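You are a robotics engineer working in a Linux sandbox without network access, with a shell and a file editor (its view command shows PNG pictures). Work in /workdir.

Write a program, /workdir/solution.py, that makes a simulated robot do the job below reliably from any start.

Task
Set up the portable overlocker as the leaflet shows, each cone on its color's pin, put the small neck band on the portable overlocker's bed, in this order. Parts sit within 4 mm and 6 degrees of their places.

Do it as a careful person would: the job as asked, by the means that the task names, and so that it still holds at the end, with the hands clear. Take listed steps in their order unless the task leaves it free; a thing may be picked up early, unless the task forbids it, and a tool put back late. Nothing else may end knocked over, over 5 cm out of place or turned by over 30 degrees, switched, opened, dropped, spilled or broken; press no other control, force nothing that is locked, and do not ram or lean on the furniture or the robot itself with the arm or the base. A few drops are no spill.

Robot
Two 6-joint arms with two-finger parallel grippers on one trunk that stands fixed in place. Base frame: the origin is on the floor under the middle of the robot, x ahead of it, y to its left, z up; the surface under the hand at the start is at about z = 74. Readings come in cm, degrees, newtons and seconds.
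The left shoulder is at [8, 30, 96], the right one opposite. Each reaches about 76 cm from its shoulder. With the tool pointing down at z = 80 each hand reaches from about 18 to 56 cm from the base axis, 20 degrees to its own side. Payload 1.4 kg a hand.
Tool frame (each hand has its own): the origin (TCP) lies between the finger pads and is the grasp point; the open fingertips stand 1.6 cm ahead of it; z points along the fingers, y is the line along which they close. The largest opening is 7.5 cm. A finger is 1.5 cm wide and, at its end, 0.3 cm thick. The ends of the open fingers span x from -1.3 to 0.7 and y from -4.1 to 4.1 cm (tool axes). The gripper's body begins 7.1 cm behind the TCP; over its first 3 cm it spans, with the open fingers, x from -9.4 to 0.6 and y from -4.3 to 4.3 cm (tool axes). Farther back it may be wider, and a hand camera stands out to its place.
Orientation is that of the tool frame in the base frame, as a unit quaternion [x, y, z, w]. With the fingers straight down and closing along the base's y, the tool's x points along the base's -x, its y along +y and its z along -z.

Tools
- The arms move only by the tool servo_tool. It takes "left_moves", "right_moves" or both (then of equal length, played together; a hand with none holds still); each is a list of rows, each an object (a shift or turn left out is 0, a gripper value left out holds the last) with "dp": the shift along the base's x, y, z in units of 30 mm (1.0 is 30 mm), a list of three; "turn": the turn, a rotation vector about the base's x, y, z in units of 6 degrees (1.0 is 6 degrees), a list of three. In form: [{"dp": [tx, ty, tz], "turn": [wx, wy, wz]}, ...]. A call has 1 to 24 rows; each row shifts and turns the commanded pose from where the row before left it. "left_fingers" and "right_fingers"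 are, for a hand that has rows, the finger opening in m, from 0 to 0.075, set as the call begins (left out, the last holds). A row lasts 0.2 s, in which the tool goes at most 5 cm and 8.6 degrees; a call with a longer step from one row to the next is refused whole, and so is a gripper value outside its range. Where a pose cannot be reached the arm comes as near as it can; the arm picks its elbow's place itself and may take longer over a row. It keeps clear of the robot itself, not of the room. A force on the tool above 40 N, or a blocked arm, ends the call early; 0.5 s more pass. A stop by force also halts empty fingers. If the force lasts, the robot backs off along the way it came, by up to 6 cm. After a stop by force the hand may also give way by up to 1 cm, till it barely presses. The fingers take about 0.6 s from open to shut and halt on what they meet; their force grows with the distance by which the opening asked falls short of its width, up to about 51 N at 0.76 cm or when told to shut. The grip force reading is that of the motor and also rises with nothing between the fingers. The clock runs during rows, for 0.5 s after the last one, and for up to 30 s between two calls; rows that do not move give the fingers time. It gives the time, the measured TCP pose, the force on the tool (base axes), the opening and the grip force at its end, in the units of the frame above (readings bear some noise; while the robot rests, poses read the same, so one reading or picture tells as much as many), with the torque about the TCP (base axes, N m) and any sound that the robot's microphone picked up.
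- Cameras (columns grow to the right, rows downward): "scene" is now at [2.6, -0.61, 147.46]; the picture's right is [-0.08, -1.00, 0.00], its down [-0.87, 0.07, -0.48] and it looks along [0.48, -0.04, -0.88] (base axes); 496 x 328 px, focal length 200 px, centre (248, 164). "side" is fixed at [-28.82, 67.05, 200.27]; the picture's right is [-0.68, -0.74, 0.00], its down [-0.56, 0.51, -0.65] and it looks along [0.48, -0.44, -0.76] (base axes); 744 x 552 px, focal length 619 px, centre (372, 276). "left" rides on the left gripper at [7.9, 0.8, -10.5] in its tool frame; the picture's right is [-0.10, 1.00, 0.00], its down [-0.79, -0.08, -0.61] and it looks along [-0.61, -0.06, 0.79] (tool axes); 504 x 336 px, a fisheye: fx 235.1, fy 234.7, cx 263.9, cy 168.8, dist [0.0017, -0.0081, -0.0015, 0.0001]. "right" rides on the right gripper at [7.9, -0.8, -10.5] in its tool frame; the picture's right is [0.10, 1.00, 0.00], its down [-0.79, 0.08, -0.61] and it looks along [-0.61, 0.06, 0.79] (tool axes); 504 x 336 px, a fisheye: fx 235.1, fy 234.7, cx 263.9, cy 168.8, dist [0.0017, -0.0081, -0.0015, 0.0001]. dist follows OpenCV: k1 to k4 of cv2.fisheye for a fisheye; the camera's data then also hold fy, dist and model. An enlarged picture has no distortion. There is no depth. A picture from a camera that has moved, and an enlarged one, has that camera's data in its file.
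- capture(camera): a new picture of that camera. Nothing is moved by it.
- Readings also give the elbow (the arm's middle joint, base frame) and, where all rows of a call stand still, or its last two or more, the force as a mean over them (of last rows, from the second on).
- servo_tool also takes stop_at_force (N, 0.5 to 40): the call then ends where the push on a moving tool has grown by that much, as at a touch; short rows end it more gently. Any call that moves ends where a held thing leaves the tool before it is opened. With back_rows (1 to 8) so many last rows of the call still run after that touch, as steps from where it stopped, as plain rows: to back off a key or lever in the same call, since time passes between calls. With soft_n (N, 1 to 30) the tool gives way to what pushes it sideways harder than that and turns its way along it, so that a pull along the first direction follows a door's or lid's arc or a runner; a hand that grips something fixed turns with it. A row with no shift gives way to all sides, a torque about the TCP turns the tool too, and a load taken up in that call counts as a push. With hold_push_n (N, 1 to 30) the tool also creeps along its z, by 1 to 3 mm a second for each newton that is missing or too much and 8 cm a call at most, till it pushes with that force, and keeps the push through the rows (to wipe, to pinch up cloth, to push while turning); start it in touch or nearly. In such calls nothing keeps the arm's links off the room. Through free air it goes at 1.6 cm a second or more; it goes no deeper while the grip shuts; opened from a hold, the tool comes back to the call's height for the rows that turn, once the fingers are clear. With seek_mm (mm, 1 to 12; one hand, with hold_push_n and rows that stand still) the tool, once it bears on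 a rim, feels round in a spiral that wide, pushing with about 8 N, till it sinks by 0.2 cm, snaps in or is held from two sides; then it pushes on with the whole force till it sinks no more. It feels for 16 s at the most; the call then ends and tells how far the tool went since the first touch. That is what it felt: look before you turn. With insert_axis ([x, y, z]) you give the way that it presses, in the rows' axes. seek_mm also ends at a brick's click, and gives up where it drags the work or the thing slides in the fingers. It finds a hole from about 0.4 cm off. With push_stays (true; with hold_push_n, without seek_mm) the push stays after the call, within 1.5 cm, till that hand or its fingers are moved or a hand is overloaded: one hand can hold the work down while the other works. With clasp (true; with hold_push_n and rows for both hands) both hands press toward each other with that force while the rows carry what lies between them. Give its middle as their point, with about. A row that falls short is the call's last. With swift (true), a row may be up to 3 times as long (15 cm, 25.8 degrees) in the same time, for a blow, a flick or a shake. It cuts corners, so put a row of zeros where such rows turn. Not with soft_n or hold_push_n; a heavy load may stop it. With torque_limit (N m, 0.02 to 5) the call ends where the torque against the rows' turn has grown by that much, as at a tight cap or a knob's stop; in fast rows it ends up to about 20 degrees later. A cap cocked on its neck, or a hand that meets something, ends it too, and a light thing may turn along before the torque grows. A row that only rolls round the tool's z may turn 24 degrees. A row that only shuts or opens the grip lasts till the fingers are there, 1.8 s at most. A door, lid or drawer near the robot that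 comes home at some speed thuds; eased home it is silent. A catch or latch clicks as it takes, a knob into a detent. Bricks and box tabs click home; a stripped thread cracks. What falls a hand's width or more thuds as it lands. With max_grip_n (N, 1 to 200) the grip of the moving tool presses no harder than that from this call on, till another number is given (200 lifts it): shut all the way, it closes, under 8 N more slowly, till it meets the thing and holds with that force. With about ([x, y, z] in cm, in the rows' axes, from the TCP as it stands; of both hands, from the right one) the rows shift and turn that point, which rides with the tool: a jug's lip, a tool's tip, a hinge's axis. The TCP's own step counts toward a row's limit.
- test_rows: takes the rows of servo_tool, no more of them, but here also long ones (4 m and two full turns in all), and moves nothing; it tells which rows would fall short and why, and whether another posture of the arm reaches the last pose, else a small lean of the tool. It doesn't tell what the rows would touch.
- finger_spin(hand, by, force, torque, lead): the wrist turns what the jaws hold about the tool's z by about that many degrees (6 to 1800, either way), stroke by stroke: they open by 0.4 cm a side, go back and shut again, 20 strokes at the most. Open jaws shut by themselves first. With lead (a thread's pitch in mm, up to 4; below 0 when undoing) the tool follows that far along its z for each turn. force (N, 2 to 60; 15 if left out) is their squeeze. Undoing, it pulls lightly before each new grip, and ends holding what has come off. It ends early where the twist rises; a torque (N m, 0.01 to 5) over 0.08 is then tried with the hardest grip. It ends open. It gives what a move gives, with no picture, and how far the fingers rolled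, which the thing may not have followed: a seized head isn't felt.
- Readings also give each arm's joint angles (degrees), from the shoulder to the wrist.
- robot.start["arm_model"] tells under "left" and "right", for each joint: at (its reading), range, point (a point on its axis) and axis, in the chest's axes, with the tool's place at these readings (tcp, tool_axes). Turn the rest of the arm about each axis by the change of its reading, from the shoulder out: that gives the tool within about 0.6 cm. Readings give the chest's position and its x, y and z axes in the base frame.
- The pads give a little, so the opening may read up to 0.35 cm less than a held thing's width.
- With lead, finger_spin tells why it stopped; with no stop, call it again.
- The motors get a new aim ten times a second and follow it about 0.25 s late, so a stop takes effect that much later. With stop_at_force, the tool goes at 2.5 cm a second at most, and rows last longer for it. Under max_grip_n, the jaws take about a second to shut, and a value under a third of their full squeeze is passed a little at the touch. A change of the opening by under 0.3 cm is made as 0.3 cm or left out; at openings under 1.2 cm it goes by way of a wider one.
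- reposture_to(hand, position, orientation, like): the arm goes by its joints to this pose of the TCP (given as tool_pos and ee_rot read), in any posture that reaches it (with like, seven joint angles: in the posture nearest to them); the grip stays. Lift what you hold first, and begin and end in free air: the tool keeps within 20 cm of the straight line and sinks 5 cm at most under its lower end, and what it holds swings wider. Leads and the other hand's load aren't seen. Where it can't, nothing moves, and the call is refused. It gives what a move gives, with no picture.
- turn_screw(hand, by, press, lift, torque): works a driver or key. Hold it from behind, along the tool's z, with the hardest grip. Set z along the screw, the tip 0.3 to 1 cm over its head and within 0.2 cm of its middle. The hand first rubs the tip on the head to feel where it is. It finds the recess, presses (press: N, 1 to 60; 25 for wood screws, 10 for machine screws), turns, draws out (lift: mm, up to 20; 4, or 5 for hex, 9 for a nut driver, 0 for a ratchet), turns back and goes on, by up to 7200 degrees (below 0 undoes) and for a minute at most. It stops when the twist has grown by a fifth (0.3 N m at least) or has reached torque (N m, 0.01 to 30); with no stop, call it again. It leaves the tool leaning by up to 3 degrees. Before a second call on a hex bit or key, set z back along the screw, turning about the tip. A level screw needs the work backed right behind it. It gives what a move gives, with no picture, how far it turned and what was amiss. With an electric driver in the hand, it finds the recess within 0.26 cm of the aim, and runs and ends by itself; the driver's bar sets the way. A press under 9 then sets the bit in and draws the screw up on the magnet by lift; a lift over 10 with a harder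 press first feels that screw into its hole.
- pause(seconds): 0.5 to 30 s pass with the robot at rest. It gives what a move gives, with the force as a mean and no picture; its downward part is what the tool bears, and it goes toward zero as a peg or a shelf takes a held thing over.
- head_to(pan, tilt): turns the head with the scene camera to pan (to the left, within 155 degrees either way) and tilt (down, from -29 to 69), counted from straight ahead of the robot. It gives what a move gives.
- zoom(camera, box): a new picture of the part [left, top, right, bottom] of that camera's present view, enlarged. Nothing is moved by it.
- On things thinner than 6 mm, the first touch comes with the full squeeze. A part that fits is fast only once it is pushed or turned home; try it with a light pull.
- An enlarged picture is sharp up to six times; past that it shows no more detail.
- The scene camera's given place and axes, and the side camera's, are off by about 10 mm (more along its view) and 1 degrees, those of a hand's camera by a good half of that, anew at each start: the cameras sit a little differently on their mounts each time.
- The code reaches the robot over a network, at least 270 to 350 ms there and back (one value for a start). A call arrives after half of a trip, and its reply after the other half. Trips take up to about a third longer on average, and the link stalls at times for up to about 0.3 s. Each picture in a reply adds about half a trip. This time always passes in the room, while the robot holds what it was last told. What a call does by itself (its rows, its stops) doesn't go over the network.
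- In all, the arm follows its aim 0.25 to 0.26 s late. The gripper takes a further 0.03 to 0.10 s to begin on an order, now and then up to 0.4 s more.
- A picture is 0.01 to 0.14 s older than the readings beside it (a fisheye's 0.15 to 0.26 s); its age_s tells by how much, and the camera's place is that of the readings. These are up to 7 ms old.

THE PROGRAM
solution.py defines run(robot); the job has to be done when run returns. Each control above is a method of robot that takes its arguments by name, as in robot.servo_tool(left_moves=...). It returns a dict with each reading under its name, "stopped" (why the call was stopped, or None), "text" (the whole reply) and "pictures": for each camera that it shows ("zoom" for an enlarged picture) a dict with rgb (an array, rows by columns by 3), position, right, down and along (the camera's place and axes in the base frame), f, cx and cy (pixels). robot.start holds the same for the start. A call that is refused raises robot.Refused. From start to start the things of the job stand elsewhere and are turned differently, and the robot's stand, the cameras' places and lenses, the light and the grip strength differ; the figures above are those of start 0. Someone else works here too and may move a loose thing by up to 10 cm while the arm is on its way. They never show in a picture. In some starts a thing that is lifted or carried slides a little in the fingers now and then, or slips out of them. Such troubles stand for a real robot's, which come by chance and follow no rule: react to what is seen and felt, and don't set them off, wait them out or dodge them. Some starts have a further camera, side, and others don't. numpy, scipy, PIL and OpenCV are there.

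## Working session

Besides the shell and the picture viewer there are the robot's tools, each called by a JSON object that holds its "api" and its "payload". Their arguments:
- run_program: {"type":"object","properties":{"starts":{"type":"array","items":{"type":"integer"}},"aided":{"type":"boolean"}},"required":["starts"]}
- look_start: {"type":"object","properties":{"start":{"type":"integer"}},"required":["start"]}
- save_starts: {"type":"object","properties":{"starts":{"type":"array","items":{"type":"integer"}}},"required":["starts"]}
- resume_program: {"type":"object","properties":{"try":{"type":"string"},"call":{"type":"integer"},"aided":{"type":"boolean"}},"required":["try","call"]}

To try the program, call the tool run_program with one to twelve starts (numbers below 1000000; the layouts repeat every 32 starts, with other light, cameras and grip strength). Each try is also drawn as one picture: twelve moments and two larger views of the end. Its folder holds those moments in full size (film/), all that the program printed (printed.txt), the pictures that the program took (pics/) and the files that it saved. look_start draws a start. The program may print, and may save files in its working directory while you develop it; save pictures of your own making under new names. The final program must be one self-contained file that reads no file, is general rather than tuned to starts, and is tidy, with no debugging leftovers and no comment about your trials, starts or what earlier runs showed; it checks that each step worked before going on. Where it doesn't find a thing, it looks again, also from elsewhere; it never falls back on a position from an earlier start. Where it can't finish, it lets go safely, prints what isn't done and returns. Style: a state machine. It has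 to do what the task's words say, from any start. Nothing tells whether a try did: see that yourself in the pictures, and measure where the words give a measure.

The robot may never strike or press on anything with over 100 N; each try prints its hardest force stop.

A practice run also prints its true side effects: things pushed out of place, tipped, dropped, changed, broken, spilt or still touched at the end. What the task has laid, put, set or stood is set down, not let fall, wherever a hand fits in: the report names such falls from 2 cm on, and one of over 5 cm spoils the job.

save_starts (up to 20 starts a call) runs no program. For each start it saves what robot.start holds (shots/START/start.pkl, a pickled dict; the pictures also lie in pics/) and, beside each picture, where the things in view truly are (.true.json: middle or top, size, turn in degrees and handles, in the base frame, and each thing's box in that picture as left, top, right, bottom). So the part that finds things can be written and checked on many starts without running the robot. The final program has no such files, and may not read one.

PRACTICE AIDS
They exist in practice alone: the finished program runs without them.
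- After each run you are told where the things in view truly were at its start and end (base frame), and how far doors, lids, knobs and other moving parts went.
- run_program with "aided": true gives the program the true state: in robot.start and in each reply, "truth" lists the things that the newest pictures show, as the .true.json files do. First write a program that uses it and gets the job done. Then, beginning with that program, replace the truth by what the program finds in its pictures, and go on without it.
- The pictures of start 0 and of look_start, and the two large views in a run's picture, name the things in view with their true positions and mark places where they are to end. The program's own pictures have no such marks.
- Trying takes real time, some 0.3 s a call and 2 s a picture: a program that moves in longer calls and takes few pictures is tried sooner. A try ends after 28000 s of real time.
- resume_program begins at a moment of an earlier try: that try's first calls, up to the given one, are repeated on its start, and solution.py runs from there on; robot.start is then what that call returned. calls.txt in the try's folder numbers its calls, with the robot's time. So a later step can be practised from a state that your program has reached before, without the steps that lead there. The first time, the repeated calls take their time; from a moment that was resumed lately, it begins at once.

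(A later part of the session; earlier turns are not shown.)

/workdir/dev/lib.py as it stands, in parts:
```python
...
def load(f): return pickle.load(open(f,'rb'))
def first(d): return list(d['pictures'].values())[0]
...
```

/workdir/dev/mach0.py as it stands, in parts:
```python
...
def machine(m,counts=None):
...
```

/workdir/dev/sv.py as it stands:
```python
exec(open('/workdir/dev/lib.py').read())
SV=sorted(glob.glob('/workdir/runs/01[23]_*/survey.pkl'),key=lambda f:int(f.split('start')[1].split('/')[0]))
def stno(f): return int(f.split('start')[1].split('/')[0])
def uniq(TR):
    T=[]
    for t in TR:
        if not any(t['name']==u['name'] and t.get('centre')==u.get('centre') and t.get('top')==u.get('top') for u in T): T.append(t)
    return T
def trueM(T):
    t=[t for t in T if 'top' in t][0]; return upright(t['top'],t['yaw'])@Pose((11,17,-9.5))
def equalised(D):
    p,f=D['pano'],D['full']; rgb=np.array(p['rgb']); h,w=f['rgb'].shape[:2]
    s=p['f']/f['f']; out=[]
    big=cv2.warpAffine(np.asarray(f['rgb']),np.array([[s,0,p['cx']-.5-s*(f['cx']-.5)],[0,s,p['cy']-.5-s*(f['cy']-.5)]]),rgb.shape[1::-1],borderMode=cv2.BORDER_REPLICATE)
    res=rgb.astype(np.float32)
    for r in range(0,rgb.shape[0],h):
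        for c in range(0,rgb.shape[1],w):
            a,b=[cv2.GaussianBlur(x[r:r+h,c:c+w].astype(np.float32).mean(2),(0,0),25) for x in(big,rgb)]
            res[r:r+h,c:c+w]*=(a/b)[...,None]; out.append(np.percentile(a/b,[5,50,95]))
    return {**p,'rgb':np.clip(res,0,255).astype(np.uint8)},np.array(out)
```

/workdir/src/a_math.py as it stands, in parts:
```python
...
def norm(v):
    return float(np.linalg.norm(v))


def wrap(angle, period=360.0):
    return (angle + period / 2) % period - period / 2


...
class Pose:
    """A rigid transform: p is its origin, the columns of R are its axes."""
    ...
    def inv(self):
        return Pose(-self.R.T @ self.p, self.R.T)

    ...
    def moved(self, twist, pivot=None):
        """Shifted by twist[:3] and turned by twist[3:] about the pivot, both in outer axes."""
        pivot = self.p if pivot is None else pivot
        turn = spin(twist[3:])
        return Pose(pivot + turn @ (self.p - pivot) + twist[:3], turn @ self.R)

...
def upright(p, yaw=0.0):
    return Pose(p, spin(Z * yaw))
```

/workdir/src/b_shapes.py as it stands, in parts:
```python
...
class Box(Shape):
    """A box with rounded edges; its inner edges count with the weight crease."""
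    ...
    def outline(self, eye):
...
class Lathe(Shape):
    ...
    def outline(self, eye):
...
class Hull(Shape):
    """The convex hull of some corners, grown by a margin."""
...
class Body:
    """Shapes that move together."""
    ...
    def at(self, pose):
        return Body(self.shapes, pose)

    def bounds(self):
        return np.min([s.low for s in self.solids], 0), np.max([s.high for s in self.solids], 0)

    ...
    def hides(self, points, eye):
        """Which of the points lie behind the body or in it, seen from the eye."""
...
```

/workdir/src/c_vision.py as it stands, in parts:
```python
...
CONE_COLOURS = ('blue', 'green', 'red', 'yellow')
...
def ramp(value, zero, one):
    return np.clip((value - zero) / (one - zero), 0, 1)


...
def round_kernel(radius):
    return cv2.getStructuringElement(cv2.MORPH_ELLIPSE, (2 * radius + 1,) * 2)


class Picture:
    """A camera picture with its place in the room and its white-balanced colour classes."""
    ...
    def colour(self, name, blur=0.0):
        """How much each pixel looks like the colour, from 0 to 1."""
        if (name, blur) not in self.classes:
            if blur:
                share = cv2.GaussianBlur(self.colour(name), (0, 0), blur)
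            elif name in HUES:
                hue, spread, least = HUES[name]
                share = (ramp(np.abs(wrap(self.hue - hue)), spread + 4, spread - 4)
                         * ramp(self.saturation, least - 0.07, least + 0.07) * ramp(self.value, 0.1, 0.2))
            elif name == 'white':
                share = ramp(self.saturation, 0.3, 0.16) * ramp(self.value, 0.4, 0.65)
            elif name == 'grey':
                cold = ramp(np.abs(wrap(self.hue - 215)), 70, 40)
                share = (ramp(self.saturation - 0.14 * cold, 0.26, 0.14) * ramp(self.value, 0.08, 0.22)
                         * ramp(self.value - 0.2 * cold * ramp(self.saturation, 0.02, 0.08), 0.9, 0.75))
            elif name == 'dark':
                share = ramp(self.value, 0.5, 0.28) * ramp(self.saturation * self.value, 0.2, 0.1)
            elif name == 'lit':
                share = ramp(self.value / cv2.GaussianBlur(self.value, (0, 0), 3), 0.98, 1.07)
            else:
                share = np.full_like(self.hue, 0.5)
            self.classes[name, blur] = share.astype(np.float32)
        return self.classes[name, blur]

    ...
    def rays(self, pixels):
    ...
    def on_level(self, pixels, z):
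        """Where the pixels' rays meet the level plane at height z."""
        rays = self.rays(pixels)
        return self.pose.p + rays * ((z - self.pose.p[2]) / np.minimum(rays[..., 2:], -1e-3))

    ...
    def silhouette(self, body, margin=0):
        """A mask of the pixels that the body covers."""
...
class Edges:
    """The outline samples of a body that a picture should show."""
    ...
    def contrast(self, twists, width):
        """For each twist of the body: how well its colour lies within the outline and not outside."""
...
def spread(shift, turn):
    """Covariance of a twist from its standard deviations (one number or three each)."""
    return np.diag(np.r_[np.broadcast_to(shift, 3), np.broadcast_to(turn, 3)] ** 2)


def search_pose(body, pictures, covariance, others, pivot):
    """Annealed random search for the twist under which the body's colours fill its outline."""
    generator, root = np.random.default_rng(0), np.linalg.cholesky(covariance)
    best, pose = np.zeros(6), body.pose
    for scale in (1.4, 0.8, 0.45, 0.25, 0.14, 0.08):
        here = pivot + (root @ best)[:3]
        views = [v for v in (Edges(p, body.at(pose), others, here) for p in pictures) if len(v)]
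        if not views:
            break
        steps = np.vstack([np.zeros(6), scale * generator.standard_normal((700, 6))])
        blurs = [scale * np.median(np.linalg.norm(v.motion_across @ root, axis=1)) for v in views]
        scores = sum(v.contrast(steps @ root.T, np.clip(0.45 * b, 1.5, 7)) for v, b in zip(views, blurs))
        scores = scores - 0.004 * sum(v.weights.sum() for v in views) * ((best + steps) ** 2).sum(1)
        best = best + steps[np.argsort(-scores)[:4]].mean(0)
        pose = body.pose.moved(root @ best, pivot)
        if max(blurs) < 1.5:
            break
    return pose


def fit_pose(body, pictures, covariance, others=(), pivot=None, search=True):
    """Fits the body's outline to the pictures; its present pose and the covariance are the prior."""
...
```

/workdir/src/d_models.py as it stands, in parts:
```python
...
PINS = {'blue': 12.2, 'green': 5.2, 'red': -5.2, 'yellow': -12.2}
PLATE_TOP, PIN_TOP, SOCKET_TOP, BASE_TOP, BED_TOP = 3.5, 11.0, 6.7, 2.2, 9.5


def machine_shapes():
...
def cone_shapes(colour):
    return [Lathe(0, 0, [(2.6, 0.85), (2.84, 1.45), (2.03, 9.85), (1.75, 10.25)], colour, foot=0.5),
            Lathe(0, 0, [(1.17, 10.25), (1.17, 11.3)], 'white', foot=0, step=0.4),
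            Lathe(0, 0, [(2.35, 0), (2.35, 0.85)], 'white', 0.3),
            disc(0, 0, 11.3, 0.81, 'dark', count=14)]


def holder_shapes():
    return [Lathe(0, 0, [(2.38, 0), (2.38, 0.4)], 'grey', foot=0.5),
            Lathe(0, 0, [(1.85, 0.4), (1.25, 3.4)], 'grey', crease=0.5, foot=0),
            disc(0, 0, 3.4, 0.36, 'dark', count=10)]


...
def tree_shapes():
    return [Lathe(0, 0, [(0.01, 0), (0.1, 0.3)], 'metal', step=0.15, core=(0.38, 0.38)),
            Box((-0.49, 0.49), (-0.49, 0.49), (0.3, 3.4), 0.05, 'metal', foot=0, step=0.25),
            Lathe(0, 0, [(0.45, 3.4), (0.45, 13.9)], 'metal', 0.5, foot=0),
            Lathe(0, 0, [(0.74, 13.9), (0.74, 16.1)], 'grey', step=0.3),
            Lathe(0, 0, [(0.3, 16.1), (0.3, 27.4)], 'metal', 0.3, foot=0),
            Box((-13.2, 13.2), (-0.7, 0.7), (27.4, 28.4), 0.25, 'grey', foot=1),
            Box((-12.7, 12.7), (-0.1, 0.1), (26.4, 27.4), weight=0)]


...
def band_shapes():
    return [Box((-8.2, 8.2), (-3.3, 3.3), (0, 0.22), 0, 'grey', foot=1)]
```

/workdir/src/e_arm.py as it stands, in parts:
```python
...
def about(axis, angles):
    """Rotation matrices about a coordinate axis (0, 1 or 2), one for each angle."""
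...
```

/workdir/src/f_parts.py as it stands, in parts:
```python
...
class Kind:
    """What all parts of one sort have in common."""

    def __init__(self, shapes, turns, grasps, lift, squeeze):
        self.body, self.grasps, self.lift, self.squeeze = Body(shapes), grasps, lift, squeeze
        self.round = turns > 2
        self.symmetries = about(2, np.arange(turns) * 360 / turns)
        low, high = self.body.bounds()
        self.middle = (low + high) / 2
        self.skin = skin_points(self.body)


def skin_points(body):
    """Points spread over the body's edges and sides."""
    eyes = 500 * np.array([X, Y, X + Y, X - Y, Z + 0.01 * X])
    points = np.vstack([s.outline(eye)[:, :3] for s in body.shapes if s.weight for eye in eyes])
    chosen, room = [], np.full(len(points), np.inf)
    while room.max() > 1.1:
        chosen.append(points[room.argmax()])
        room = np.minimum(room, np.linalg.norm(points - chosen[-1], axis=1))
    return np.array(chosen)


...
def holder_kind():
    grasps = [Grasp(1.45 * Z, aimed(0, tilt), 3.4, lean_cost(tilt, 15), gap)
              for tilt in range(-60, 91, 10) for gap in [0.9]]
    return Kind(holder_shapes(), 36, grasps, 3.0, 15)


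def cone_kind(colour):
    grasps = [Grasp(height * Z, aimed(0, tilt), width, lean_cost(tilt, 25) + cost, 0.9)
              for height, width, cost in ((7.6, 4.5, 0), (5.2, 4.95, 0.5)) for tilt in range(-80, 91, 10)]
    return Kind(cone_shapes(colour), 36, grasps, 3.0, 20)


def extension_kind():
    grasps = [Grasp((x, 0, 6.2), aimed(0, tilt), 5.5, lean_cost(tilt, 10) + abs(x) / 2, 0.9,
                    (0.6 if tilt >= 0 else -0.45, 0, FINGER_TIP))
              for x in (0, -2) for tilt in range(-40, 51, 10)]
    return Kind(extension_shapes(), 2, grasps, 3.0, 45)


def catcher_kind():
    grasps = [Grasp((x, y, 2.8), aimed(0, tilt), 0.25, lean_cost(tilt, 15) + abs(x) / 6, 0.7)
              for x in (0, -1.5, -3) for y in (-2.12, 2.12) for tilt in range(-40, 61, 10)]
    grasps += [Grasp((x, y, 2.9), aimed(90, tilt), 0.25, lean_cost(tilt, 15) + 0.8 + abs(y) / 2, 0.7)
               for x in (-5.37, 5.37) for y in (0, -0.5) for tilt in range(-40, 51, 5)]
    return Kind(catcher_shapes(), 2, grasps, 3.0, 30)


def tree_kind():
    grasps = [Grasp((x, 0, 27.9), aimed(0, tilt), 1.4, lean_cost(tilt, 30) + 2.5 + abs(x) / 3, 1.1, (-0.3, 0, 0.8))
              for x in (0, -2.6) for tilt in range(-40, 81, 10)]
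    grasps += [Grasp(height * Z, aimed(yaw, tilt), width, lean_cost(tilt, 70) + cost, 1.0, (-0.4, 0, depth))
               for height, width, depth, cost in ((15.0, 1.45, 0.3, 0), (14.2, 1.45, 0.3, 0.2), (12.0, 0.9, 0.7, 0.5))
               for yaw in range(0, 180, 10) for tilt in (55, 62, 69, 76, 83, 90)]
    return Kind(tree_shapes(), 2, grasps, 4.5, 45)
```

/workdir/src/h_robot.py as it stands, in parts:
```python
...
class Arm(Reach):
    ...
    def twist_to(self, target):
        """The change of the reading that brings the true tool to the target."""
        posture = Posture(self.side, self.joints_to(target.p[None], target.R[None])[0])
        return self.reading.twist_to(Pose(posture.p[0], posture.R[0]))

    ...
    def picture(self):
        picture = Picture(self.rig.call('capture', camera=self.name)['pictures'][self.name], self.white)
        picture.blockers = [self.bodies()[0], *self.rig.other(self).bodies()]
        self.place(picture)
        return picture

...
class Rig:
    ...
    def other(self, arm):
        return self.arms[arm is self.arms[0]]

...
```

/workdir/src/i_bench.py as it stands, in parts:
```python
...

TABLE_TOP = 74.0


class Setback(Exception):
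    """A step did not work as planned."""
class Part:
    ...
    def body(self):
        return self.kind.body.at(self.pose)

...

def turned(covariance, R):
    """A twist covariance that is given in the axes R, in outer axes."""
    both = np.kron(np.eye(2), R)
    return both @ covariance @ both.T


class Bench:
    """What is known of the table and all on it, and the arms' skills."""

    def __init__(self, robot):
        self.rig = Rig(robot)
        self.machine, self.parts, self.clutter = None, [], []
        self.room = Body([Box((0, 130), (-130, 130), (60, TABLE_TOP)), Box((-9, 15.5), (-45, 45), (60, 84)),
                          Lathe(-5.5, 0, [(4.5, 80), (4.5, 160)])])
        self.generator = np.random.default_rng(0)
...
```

View /workdir/tmp/m.jpg

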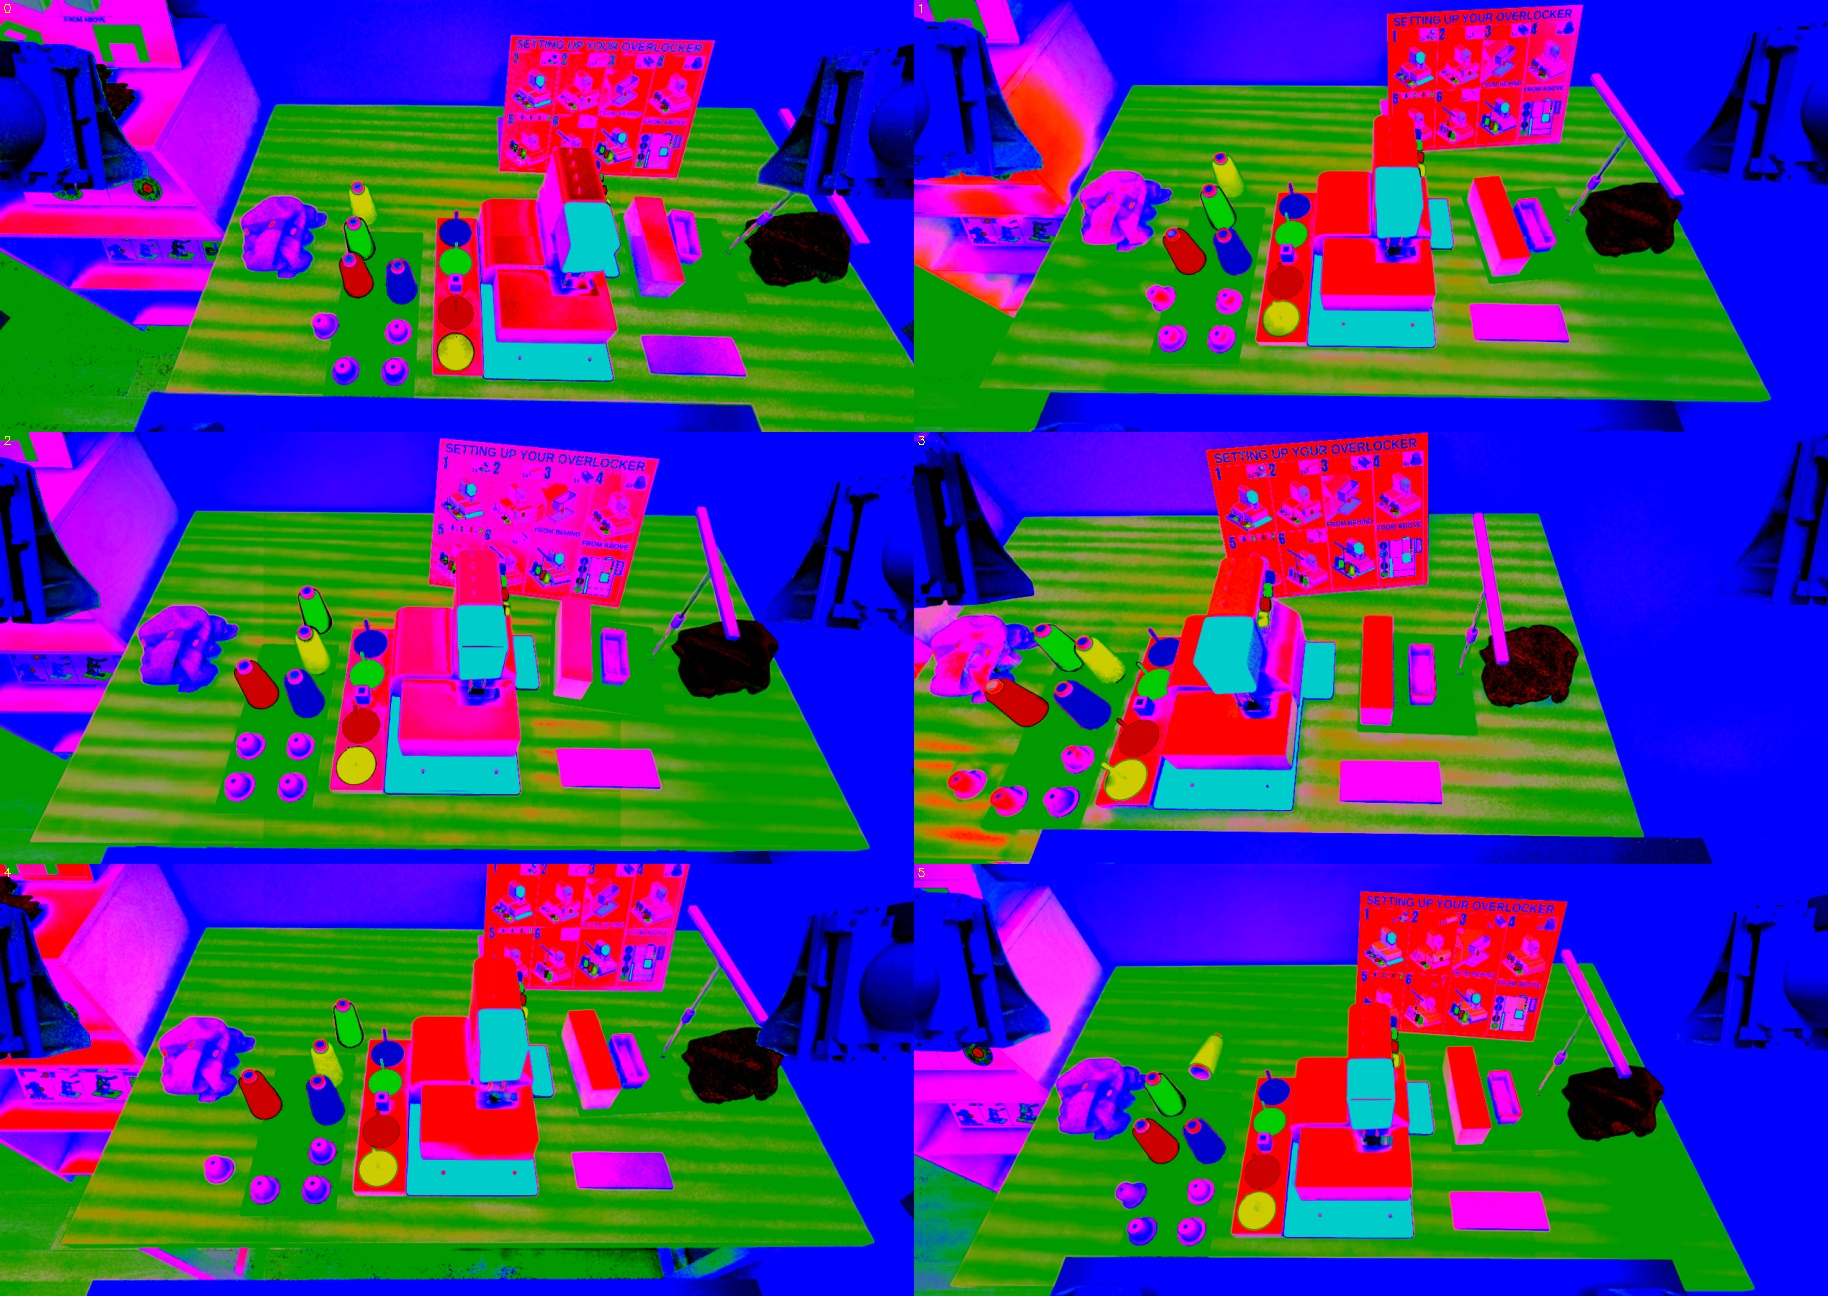

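```bash
cd /workdir && python - <<'E'
s=open('src/c_vision.py').read()
s=s.replace("""                share = ramp(self.saturation, 0.3, 0.16) * ramp(self.value, 0.4, 0.65)
            elif name == 'grey':
                cold = ramp(np.abs(wrap(self.hue - 215)), 70, 40)
                share = (ramp(self.saturation - 0.14 * cold, 0.26, 0.14) * ramp(self.value, 0.08, 0.22)
                         * ramp(self.value - 0.2 * cold * ramp(self.saturation, 0.02, 0.08), 0.9, 0.75))
""","""                share = ramp(self.saturation, 0.32, 0.2) * ramp(self.value, 0.36, 0.6) * (1 - self.colour('wood'))
            elif name == 'grey':
                cold = ramp(np.abs(wrap(self.hue - 215)), 70, 40)
                bright = ramp(self.value - 0.2 * cold * ramp(self.saturation, 0.02, 0.08), 0.75, 0.9)
                share = (ramp(self.saturation - 0.1 * cold, 0.28, 0.16) * ramp(self.value, 0.08, 0.22)
                         * (1 - 0.6 * bright) * (1 - self.colour('wood')))
""")
open('src/c_vision.py','w').write(s)
s=open('src/d_models.py').read()
s=s.replace("(27.4, 28.4), 0.25, 'grey', foot=1)","(27.4, 28.4), 0.25, 'white', foot=1)")
open('src/d_models.py','w').write(s)

s=open('src/f_parts.py').read()
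s=s.replace('''    """What all parts of one sort have in common."""

    def __init__(self, shapes, turns, grasps, lift, squeeze):
        self.body, self.grasps, self.lift, self.squeeze = Body(shapes), grasps, lift, squeeze
        self.round = turns > 2
        self.symmetries = about(2, np.arange(turns) * 360 / turns)
        low, high = self.body.bounds()
        self.middle = (low + high) / 2
        self.skin = skin_points(self.body)
''','''    """What all parts of one sort have in common.

    It is known by the shape that shows most of its colour; falls are the turns by which it may lie otherwise than upright.
    """

    def __init__(self, shapes, turns, grasps, lift, squeeze, showy=0, falls=()):
        self.body, self.grasps, self.lift, self.squeeze = Body(shapes), grasps, lift, squeeze
        self.round = turns > 2
        self.symmetries = about(2, np.arange(turns) * 360 / turns)
        low, high = self.body.bounds()
        self.middle, self.skin = (low + high) / 2, skin_points(self.body)
        self.showy, self.colour = shapes[showy], shapes[showy].colour
        self.rests = [Pose(-min(self.skin @ R[2]) * Z, R) for R in map(spin, [0 * Z, *falls])]

    def resting(self, step):
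        """All ways to rest on a level surface at the origin, turned in steps."""
        for rest in self.rests:
            period = 360 if rest.tilt > 1 and rest.tilt < 179 else step if self.round else 180
            yield from (upright(0 * Z, yaw) @ rest for yaw in np.arange(0, period, step))
''')
s=s.replace("Kind(holder_shapes(), 36, grasps, 3.0, 15)","Kind(holder_shapes(), 36, grasps, 3.0, 15, 1, [110.6 * X, 180 * X])")
s=s.replace("Kind(cone_shapes(colour), 36, grasps, 3.0, 20)","Kind(cone_shapes(colour), 36, grasps, 3.0, 20, falls=[95.5 * X])")
s=s.replace("Kind(tree_shapes(), 2, grasps, 4.5, 45)","Kind(tree_shapes(), 2, grasps, 4.5, 45, 5)")
s+='''

def band_kind():
    return Kind(band_shapes(), 2, [], 4.0, 45)
'''
open('src/f_parts.py','w').write(s)
E
mv src/h_robot.py src/i_robot.py; mv src/i_bench.py src/j_bench.py
cat > src/h_survey.py <<'E'


# --------------------------------------------------------------------------- finding things in the scene camera's view

TABLE_TOP, BOARD = 74.0, 0.8


def peaks(share, radius, count):
    """Pixels at the middles of the thickest patches, a radius apart."""
    heap, found = cv2.GaussianBlur(share[::2, ::2].astype(np.float32), (0, 0), radius / 4), []
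    floor = max(0.3 * heap.max(), 0.02)
    while len(found) < count and heap.max() > floor:
        spot = cv2.minMaxLoc(heap)[3]
        found.append(2 * np.array(spot))
        cv2.circle(heap, spot, radius // 2, 0, -1)
    return found


def likely_poses(picture, body, guesses, span, turn, others):
    """Scores and poses, the best first: each guess slid and turned until its colours fill its outline."""
    slides = np.linspace(-span, span, 11)
    twists = np.array([(x, y, 0, 0, 0, w) for x in slides for y in slides for w in {-turn, 0, turn}])
    results = []
    for guess in guesses:
        pivot = guess(np.mean(body.bounds(), 0))
        edges = Edges(picture, body.at(guess), others, pivot)
        if len(edges) > 10:
            width = np.clip(0.2 * span * np.median(np.linalg.norm(edges.motion_across[:, :2], axis=1)), 2, 7)
            scores = edges.contrast(twists, width) / (edges.weights[~edges.crease].sum() + 8)
            results.append((scores.max(), guess.moved(twists[scores.argmax()], pivot)))
    return sorted(results, key=lambda result: -result[0])


def find_machine(picture, machine):
    """The machine's fit, searched round the teal patches."""
    head = np.array([0.2, -19.5, 24])
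    spots = picture.on_level(peaks(picture.colour('teal'), 50, 3), TABLE_TOP + head[2])
    guesses = [upright(spot, yaw) @ Pose(-head) for spot in spots for yaw in range(0, 360, 12)]
    fits = []
    for _, pose in likely_poses(picture, machine, guesses, 4.0, 4, [])[:4]:
        fits.append(fit_pose(machine.at(pose), [picture], spread(1.5, (1.2, 1.2, 3)), pivot=pose(MACHINE_MIDDLE)))
    return max(fits, key=lambda fit: fit.quality, default=None)


def likeness(picture, kind, fit, others):
    """How well a fitted part agrees with the picture: by its edges, and by its colour within."""
    inside = picture.silhouette(Body([Hull(kind.showy.pieces[0])], fit.pose))
    pixels = np.argwhere(inside)[:, ::-1][::7]
    if len(pixels) < 5:
        return 0.0
    centre = fit.pose((kind.showy.low + kind.showy.high) / 2)
    points = picture.pose.p + picture.rays(pixels) * norm(centre - picture.pose.p)
    seen = ~np.any([body.hides(points, picture.pose.p) for body in [*others, *picture.blockers]], axis=0)
    fill = picture.colour(kind.colour)[pixels[seen, 1], pixels[seen, 0]].sum() / (seen.sum() + 0.1 * len(seen))
    return fit.quality * float(ramp(fill, 0.15, 0.6))


def resting_doubt(kind, pose, shift, turn, tilt):
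    """The covariance of a part that lies on the table or a board."""
    doubt = spread((shift, shift, 0.4), (tilt, tilt, turn))
    flat = turned(np.diag([1, 1, 1, 1, 1, 0.01 if kind.round else 1]), pose.R)
    return flat @ doubt @ flat


def sight(picture, kind, pose, others, shift=0.5):
    """The likeness and pose of a part that is expected near this pose."""
    tilt = 5 if kind.round else 1
    fit = fit_pose(kind.body.at(pose), [picture], resting_doubt(kind, pose, shift, 4, tilt), others, pose(kind.middle))
    return likeness(picture, kind, fit, others), fit.pose


def sightings(picture, kind, open_area, others, count):
    """Likenesses and poses, the best first, of where parts of this kind may lie in the open area."""
    mark = (kind.showy.low + kind.showy.high) / 2
    size = norm(kind.showy.high - kind.showy.low)
    guesses = []
    for spot in peaks(picture.colour(kind.colour) * open_area, int(np.clip(3 * size, 20, 45)), 30):
        for rest in kind.resting(15):
            height = TABLE_TOP + BOARD / 2 + rest(mark)[2]
            guesses.append(Pose(picture.on_level(spot, height) - rest.R @ mark, rest.R))
    found = []
    for _, pose in likely_poses(picture, kind.body, guesses, np.clip(0.25 * size, 1.5, 3.5), 5, others):
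        if sum(norm(pose(mark) - other(mark)) < 3 for _, other in found) < 2:
            found.append(sight(picture, kind, pose, others))
        if len(found) >= 2 * count + 4:
            break
    return sorted(found, key=lambda result: -result[0])
E
python - <<'E'
s=open('/workdir/src/j_bench.py').read()
a=s.index('def turned('); b=s.index('class Bench')
t=s[a:b]; s=s[:a]+s[b:]; s=s.replace("TABLE_TOP = 74.0\n\n\n","")
open('/workdir/src/j_bench.py','w').write(s)
s=open('/workdir/src/c_vision.py').read()
s=s.replace("def search_pose(",t+"def search_pose(")
open('/workdir/src/c_vision.py','w').write(s)
s=open('/workdir/src/d_models.py').read()
s=s.replace("3.5, 11.0, 6.7, 2.2, 9.5\n","3.5, 11.0, 6.7, 2.2, 9.5\nMACHINE_MIDDLE = np.array([0, -12, 5.0])\n")
open('/workdir/src/d_models.py','w').write(s)
E
cat > tmp/t.py <<'E'
exec(open('/workdir/dev/sv.py').read())
K={c+' cone':cone_kind(c) for c in CONE_COLOURS}; K.update({'extension':extension_kind(),'catcher':catcher_kind(),'band':band_kind(),'holder':holder_kind(),'tree':tree_kind()})
for f in SV:
    if len(sys.argv)>1 and str(stno(f)) not in sys.argv[1:]: continue
    D=load(f); T=uniq(D['truth']); M=trueM(T); d,g=equalised(D); p=Picture(d); t0=time.time()
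    mb=Body(machine_shapes()); ft=find_machine(p,mb)
    ft=fit_pose(mb.at(ft.pose),[p],spread(.7,1),pivot=ft.pose(MACHINE_MIDDLE),search=False)
    print(f'--- {stno(f)} machine q{ft.quality:.2f}',M.twist_to(ft.pose),f'{time.time()-t0:.1f}s')
    p.pose=M@ft.pose.inv()@p.given; mb.pose=M
    area=~p.silhouette(mb,3); others=[mb]
    P=p.on_level(np.indices(area.shape)[::-1].transpose(1,2,0),74); area&=(P[...,0]>15)&(np.abs(P[...,1])<100)&(P[...,0]<125)
    for n,k in K.items():
        t0=time.time(); cnt=4 if n=='holder' else 1
        S=sightings(p,k,area,others,cnt); C=[np.array(t['centre']) for t in T if t['name'].split()[-1]==n.split()[-1]]
        out=[];got=[];wrong=0
        for q,pose in S:
            if any(norm(pose(k.middle)-g(k.middle))<3 for g in got): continue
            if len(got)<cnt:
                got.append(pose); e=min((pose(k.middle)-c for c in C),key=norm); out.append(f'{q:.2f}({norm(e[:2]):.1f},{e[2]:.1f},t{pose.tilt:.0f})')
                b=k.body.at(pose); others.append(b); area&=~p.silhouette(b,3)
            else: wrong=max(wrong,q)
        print(n[:4],*out,f'x{wrong:.2f} {time.time()-t0:.0f}s',end=' | ')
    print()
E
timeout 550 python tmp/t.py 0 12 22 28 14
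```

```text
--- 0 machine q0.87 [-1.22 -1.06 -0.73 -0.36  0.51  0.17] 1.5s
blue 0.90(0.4,-0.6,t1) x0.61 0s | gree 0.85(0.3,-0.4,t1) x0.39 0s | red  0.88(0.4,-0.5,t1) x0.62 0s | yell 0.69(0.4,-0.4,t1) x0.41 0s | exte 0.95(0.4,-0.3,t0) x0.58 1s | catc 0.06(57.1,-0.3,t0) x0.02 1s | band 0.36(64.5,0.4,t0) x0.33 1s | hold 0.00(126.1,-0.5,t111) 0.00(110.1,-0.5,t111) 0.00(111.4,-0.4,t0) 0.00(103.4,-0.4,t0) x0.00 2s | tree 0.56(39.7,-0.4,t0) x0.52 2s | 
--- 12 machine q0.89 [-1.14  1.12  1.13  0.88  0.74  0.71] 1.4s
blue 0.79(0.2,-0.2,t1) x0.41 0s | gree 0.53(0.4,0.4,t94) x0.07 0s | red  0.87(0.3,-0.3,t1) x0.57 1s | yell 0.67(0.4,-0.4,t1) x0.35 1s | exte 0.96(0.3,-0.3,t0) x0.51 1s | catc 0.04(59.1,-0.4,t0) x0.02 1s | band 0.35(42.9,0.4,t0) x0.30 1s | hold 0.00(78.9,-0.5,t111) 0.00(73.4,0.3,t111) 0.00(79.7,0.3,t111) 0.00(75.1,0.3,t111) x0.00 2s | tree 0.39(11.7,-0.3,t0) x0.38 2s | 
--- 14 machine q0.87 [-0.85 -1.25 -0.03 -0.62  0.31 -0.47] 1.4s
blue 0.84(0.2,-0.3,t1) x0.35 0s | gree 0.80(1.0,-0.5,t6) x0.63 0s | red  0.78(0.8,-0.6,t89) x0.10 0s | yell 0.54(0.4,-0.5,t1) x0.25 0s | exte 0.93(0.3,-0.3,t0) x0.53 1s | catc 0.29(56.6,-0.4,t0) x0.13 1s | band 0.35(41.5,0.4,t0) x0.33 1s | hold 0.00(71.1,0.3,t111) 0.00(74.9,0.4,t0) 0.00(76.3,0.3,t111) 0.00(100.8,-0.4,t0) x0.00 2s | tree 0.37(19.9,-0.5,t1) x0.37 3s | 
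--- 22 machine q0.89 [ 0.53 -1.9   0.98 -1.22 -0.99 -0.95] 1.4s
blue 0.92(0.2,-0.3,t1) x0.59 1s | gree 0.79(0.2,-0.2,t0) x0.57 0s | red  0.81(0.1,0.1,t0) x0.63 1s | yell 0.74(0.3,-0.3,t0) x0.50 0s | exte 1.00(0.2,-0.3,t1) x0.62 1s | catc 0.08(60.8,-0.3,t0) x0.00 1s | band 0.02(81.3,0.4,t0) x0.00 1s | hold 0.00(128.3,-0.5,t111) 0.00(83.8,-0.5,t111) 0.00(109.3,-0.4,t0) 0.00(143.4,-0.5,t111) x0.00 2s | tree 0.53(45.2,-0.6,t0) x0.50 2s | 
--- 28 machine q0.92 [-0.41 -1.72  0.06 -0.68 -0.05 -0.46] 1.4s
blue 0.90(0.2,-0.3,t1) x0.59 0s | gree 0.77(0.2,-0.2,t0) x0.53 0s | red  0.88(0.0,-0.1,t0) x0.62 0s | yell 0.58(0.5,0.5,t94) x0.08 0s | exte 0.88(0.3,-0.2,t0) x0.65 1s | catc 0.30(109.4,-0.3,t0) x0.21 1s | band 0.35(41.7,0.2,t0) x0.35 1s | hold 0.00(127.3,-0.4,t0) 0.00(130.6,-0.5,t111) 0.00(78.6,-0.5,t111) 0.00(131.5,-0.5,t111) x0.00 2s | tree 0.56(42.0,-0.3,t0) x0.51 3s | 
```

```bash
cd /workdir && python - <<'E'
s=open('src/h_survey.py').read()
a=s.index('def peaks('); b=s.index('def likely_poses')
s=s[:a]+'''def peaks(share, allowed, radius, count):
    """Pixels at the middles of the patches that stand out most at this size, a radius apart."""
    small = (share * allowed)[::2, ::2].astype(np.float32)
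    heap = cv2.GaussianBlur(small, (0, 0), radius / 5) - 0.8 * cv2.GaussianBlur(share[::2, ::2], (0, 0), radius / 2)
    floor, found = max(0.2 * heap.max(), 0.02), []
    while len(found) < count and heap.max() > floor:
        spot = cv2.minMaxLoc(heap)[3]
        found.append(2 * np.array(spot))
        cv2.circle(heap, spot, radius // 2, 0, -1)
    return found


def patches(mask, least):
    """The pixels of each connected patch of at least this size, the largest first."""
    _, labels, stats, _ = cv2.connectedComponentsWithStats(mask.astype(np.uint8))
    areas = stats[1:, cv2.CC_STAT_AREA]
    return [np.argwhere(labels == k + 1)[:, ::-1] for k in np.argsort(-areas) if areas[k] >= least]


def opened(mask, radius):
    return cv2.morphologyEx(mask.astype(np.uint8), cv2.MORPH_OPEN, round_kernel(radius)) > 0


def table_in(picture):
    """The table top's ranges in x and y."""
    x, y, _ = picture.on_level(patches(opened(picture.colour('wood') > 0.5, 3), 0)[0], TABLE_TOP).T
    far = np.percentile(x[np.abs(y) < 30], 99.7)
    return np.array([(PLATFORM_FRONT, far), np.percentile(y[np.abs(x - far + 8) < 6], [0.3, 99.7])])


def over_table(picture, table, heights):
    """A mask of the pixels that may show something over the table, between these heights."""
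    return picture.silhouette(Body([Box(*table, TABLE_TOP + np.array(heights))]))


'''+s[b:]
s=s.replace("TABLE_TOP, BOARD = 74.0, 0.8","TABLE_TOP, BOARD, PLATFORM_FRONT = 74.0, 0.8, 15.5")
s=s.replace("peaks(picture.colour('teal'), 50, 3)","peaks(picture.colour('teal'), 1, 60, 3)")
s=s.replace("def sightings(picture, kind, open_area, others, count):","def sightings(picture, kind, table, open_area, others, count):")
s=s.replace('''    for spot in peaks(picture.colour(kind.colour) * open_area, int(np.clip(3 * size, 20, 45)), 30):
        for rest in kind.resting(15):
            height = TABLE_TOP + BOARD / 2 + rest(mark)[2]
            guesses.append(Pose(picture.on_level(spot, height) - rest.R @ mark, rest.R))
''','''    for rest in kind.rests:
        height = BOARD / 2 + rest(mark)[2]
        allowed = open_area & over_table(picture, table, (height - 1, height + 1))
        for spot in peaks(picture.colour(kind.colour), allowed, int(np.clip(3 * size, 24, 45)), 24):
            guesses += [Pose(picture.on_level(spot, TABLE_TOP + height) - R @ mark, R) for R in kind.turnings(rest, 15)]
''')
open('src/h_survey.py','w').write(s)
s=open('src/f_parts.py').read()
a=s.index('    def resting('); b=s.index('def skin_points')
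s=s[:a]+'''    def turnings(self, rest, step):
        """The distinct orientations of a rest, in steps about the vertical."""
        period = 360 if 1 < rest.tilt < 179 else step if self.round else 180
        return about(2, np.arange(0, period, step)) @ rest.R


'''+s[b:]
open('src/f_parts.py','w').write(s)
s=open('tmp/t.py').read()
a=s.index("    P=p.on_level"); b=s.index("    for n,k in K")
s=s[:a]+"    table=table_in(p); print(table.ravel(),end=' ')\n"+s[b:]
s=s.replace("sightings(p,k,area","sightings(p,k,table,area").replace("M.twist_to(ft.pose),f'{time.time()-t0:.1f}s')","end=' ')")
open('tmp/t.py','w').write(s)
E
timeout 550 python tmp/t.py
```

```text
--- 0 machine q0.87 [ 15.5   98.2  -64.19  63.63] blue 0.88(0.2,-0.3,t1) x0.61 0s | gree 0.85(0.4,-0.4,t1) x0.40 0s | red  0.87(0.1,-0.2,t1) x0.63 0s | yell 0.70(0.4,-0.4,t1) x0.32 0s | exte 0.95(0.2,-0.1,t0) x0.50 1s | catc 0.95(0.5,-0.5,t0) x0.30 1s | band 0.89(0.5,0.6,t0) x0.51 1s | hold 0.93(0.2,-0.4,t1) 0.92(0.3,-0.5,t2) 0.91(0.3,-0.4,t1) 0.88(0.2,0.2,t111) x0.45 1s | tree 0.63(41.8,-0.4,t1) x0.40 2s | 
--- 4 machine q0.91 [ 15.5   93.55 -82.58  48.8 ] blue 0.81(0.1,-0.3,t1) x0.24 0s | gree 0.60(0.3,-0.3,t0) x0.29 0s | red  0.87(0.1,-0.2,t1) x0.55 0s | yell 0.85(0.1,0.3,t1) x0.62 0s | exte 0.94(0.2,-0.2,t0) x0.59 1s | catc 0.87(0.3,-0.4,t0) x0.32 1s | band 0.80(0.6,0.3,t0) x0.44 1s | hold 0.98(0.7,-0.5,t173) 0.92(0.2,-0.4,t1) 0.89(0.8,-0.5,t177) 0.82(0.2,-0.2,t5) x0.55 1s | tree 0.50(19.6,-0.2,t1) x0.48 2s | 
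--- 7 machine q0.90 [ 15.5   98.24 -63.62  63.84] blue 0.86(0.2,-0.3,t1) x0.67 0s | gree 0.79(0.3,-0.3,t0) x0.41 0s | red  0.89(0.1,-0.1,t1) x0.68 0s | yell 0.86(0.4,-0.4,t1) x0.70 0s | exte 0.90(0.4,-0.5,t0) x0.63 1s | catc 0.80(0.5,-0.5,t0) x0.31 1s | band 1.00(0.6,0.5,t0) x0.50 1s | hold 0.98(0.3,-0.5,t1) 0.90(0.3,-0.5,t1) 0.89(0.3,-0.5,t2) 0.67(0.4,-0.3,t7) x0.41 1s | tree 0.77(0.2,-0.2,t1) x0.70 2s | 
--- 11 machine q0.91 [ 15.5  103.2  -72.64  58.73] blue 0.86(0.2,-0.3,t1) x0.58 0s | gree 0.76(0.3,0.3,t0) x0.49 0s | red  0.93(0.2,-0.2,t0) x0.68 0s | yell 0.51(0.3,-0.3,t1) x0.40 0s | exte 0.95(0.5,-0.4,t0) x0.57 1s | catc 0.91(0.5,-0.5,t0) x0.25 1s | band 0.82(0.6,0.5,t0) x0.46 1s | hold 1.00(0.3,-0.5,t1) 0.91(0.3,-0.5,t1) 0.87(0.3,0.4,t1) 0.81(1.0,-0.4,t176) x0.57 1s | tree 0.46(12.8,-0.4,t0) x0.41 2s | 
--- 12 machine q0.89 [ 15.5   93.63 -56.61  68.63] blue 0.79(0.3,-0.3,t1) x0.40 0s | gree 0.53(0.4,0.4,t94) x0.06 0s | red  0.87(0.3,-0.3,t1) x0.57 0s | yell 0.69(0.4,-0.4,t1) x0.43 0s | exte 0.96(0.2,-0.1,t0) x0.52 1s | catc 0.83(0.4,-0.5,t0) x0.29 1s | band 0.78(0.6,0.5,t0) x0.76 1s | hold 0.92(0.4,-0.5,t1) 0.87(0.3,-0.5,t1) 0.84(0.4,-0.5,t2) 0.83(0.1,0.1,t106) x0.45 1s | tree 0.65(40.1,-0.5,t1) x0.41 2s | 
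--- 13 machine q0.91 [ 15.5   98.32 -65.12  63.71] blue 0.87(0.2,-0.3,t1) x0.62 0s | gree 0.82(0.2,-0.2,t1) x0.55 0s | red  0.89(0.0,0.1,t0) x0.69 0s | yell 0.86(0.4,0.5,t0) x0.61 0s | exte 0.93(0.4,-0.4,t0) x0.60 1s | catc 0.92(0.4,-0.5,t0) x0.44 1s | band 0.89(0.6,0.6,t0) x0.50 1s | hold 0.91(0.3,-0.4,t1) 0.88(0.3,-0.5,t1) 0.86(1.0,-0.4,t178) 0.75(0.3,-0.4,t106) x0.56 2s | tree 0.54(42.0,-0.6,t2) x0.37 2s | 
--- 14 machine q0.87 [ 15.5   93.42 -70.98  58.9 ] blue 0.84(0.1,-0.3,t1) x0.36 0s | gree 0.74(0.2,0.2,t1) x0.31 0s | red  0.87(0.5,-0.5,t85) x0.11 0s | yell 0.55(0.4,-0.5,t1) x0.29 0s | exte 0.93(0.3,-0.2,t0) x0.57 1s | catc 0.91(0.4,-0.5,t0) x0.32 1s | band 0.67(0.5,0.3,t0) x0.52 1s | hold 0.93(0.3,-0.4,t1) 0.91(0.2,-0.5,t1) 0.91(0.2,0.1,t110) 0.87(0.2,-0.5,t1) x0.35 1s | tree 0.39(12.3,-0.4,t0) x0.35 2s | 
--- 16 machine q0.90 [ 15.5   98.22 -65.18  63.92] blue 0.89(0.1,-0.2,t1) x0.62 0s | gree 0.53(0.7,0.5,t94) x0.28 0s | red  0.93(0.5,-0.6,t1) x0.68 0s | yell 0.47(0.2,-0.2,t0) x0.36 0s | exte 0.92(0.2,-0.1,t0) x0.56 1s | catc 0.81(0.4,-0.5,t0) x0.30 1s | band 0.84(0.5,0.5,t0) x0.47 1s | hold 0.92(0.2,-0.5,t1) 0.89(0.3,-0.5,t1) 0.83(1.1,-0.4,t176) 0.77(0.2,-0.2,t107) x0.42 2s | tree 0.63(41.3,-0.4,t1) x0.43 2s | 
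--- 17 machine q0.89 [ 15.5   98.34 -64.89  63.66] blue 0.86(0.1,-0.3,t1) x0.56 0s | gree 0.76(0.4,0.4,t0) x0.69 0s | red  0.90(0.1,-0.2,t1) x0.65 0s | yell 0.65(0.3,-0.3,t1) x0.33 0s | exte 0.80(0.3,-0.3,t0) x0.61 1s | catc 0.82(0.4,-0.5,t0) x0.31 1s | band 0.91(0.6,0.6,t0) x0.67 1s | hold 0.96(0.3,-0.5,t1) 0.95(0.3,-0.4,t1) 0.94(0.2,-0.5,t1) 0.93(0.4,-0.5,t2) x0.49 1s | tree 0.51(12.3,-0.5,t1) x0.41 2s | 
--- 19 machine q0.88 [ 15.5   98.17 -63.01  63.64] blue 0.80(0.2,-0.2,t0) x0.47 0s | gree 0.79(0.3,0.3,t0) x0.60 0s | red  0.87(0.2,-0.2,t0) x0.60 0s | yell 0.59(0.2,-0.2,t1) x0.20 0s | exte 0.92(0.3,-0.3,t0) x0.55 1s | catc 0.93(0.5,-0.5,t0) x0.29 1s | band 0.72(0.5,0.5,t0) x0.65 1s | hold 0.91(0.3,-0.5,t2) 0.91(0.4,-0.5,t1) 0.89(0.3,-0.5,t2) 0.88(0.2,0.4,t1) x0.51 1s | tree 0.44(44.0,-0.6,t0) x0.43 2s | 
--- 22 machine q0.89 [ 15.5   92.53 -42.59  88.48] blue 0.93(0.2,-0.3,t1) x0.61 0s | gree 0.79(0.2,-0.2,t0) x0.57 0s | red  0.82(0.2,0.2,t0) x0.63 0s | yell 0.75(0.3,-0.3,t0) x0.38 0s | exte 1.00(0.0,-0.1,t0) x0.59 1s | catc 0.92(0.2,-0.5,t0) x0.38 1s | band 0.92(0.4,0.5,t0) x0.28 1s | hold 0.91(0.2,-0.3,t0) 0.84(0.3,-0.4,t1) 0.82(0.4,-0.5,t1) 0.53(0.5,0.4,t112) x0.53 1s | tree 0.84(0.3,-0.5,t1) x0.51 2s | 
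--- 25 machine q0.88 [ 15.5  103.29 -70.14  58.74] blue 0.90(0.2,-0.3,t1) x0.71 0s | gree 0.86(0.4,-0.4,t1) x0.48 0s | red  0.89(0.2,-0.3,t1) x0.69 0s | yell 0.40(0.7,0.6,t94) x0.09 0s | exte 0.90(0.3,-0.2,t0) x0.47 1s | catc 0.81(0.5,-0.4,t0) x0.36 1s | band 0.83(0.6,0.5,t0) x0.35 1s | hold 0.93(0.3,-0.5,t1) 0.90(0.3,-0.5,t2) 0.87(0.4,-0.6,t117) 0.85(0.2,0.2,t107) x0.43 1s | tree 0.39(8.9,-0.0,t0) x0.33 2s | 
--- 27 machine q0.87 [ 15.5  103.29 -70.28  58.81] blue 0.88(0.2,-0.3,t1) x0.55 0s | gree 0.83(0.2,0.3,t0) x0.42 0s | red  0.94(0.3,-0.4,t1) x0.67 0s | yell 0.56(0.4,-0.4,t0) x0.38 0s | exte 0.92(0.8,-0.8,t1) x0.53 1s | catc 0.94(0.4,-0.5,t0) x0.33 1s | band 0.79(0.6,0.5,t0) x0.40 1s | hold 0.91(0.2,0.2,t109) 0.89(0.3,-0.5,t1) 0.89(0.3,-0.4,t1) 0.89(0.3,-0.5,t1) x0.45 1s | tree 0.40(10.3,-0.3,t0) x0.36 2s | 
--- 28 machine q0.92 [ 15.5   93.56 -55.3   68.8 ] blue 0.88(0.2,-0.4,t1) x0.63 0s | gree 0.77(0.2,-0.2,t0) x0.31 0s | red  0.88(0.0,-0.1,t0) x0.62 0s | yell 0.58(0.4,0.4,t94) x0.08 0s | exte 0.89(0.2,-0.1,t0) x0.61 1s | catc 0.75(0.3,-0.4,t0) x0.32 1s | band 0.97(0.6,0.6,t0) x0.59 1s | hold 1.00(0.3,-0.5,t1) 0.92(0.4,-0.5,t1) 0.89(0.3,-0.4,t1) 0.66(0.3,-0.3,t5) x0.64 1s | tree 0.56(42.0,-0.3,t0) x0.46 2s | 
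```

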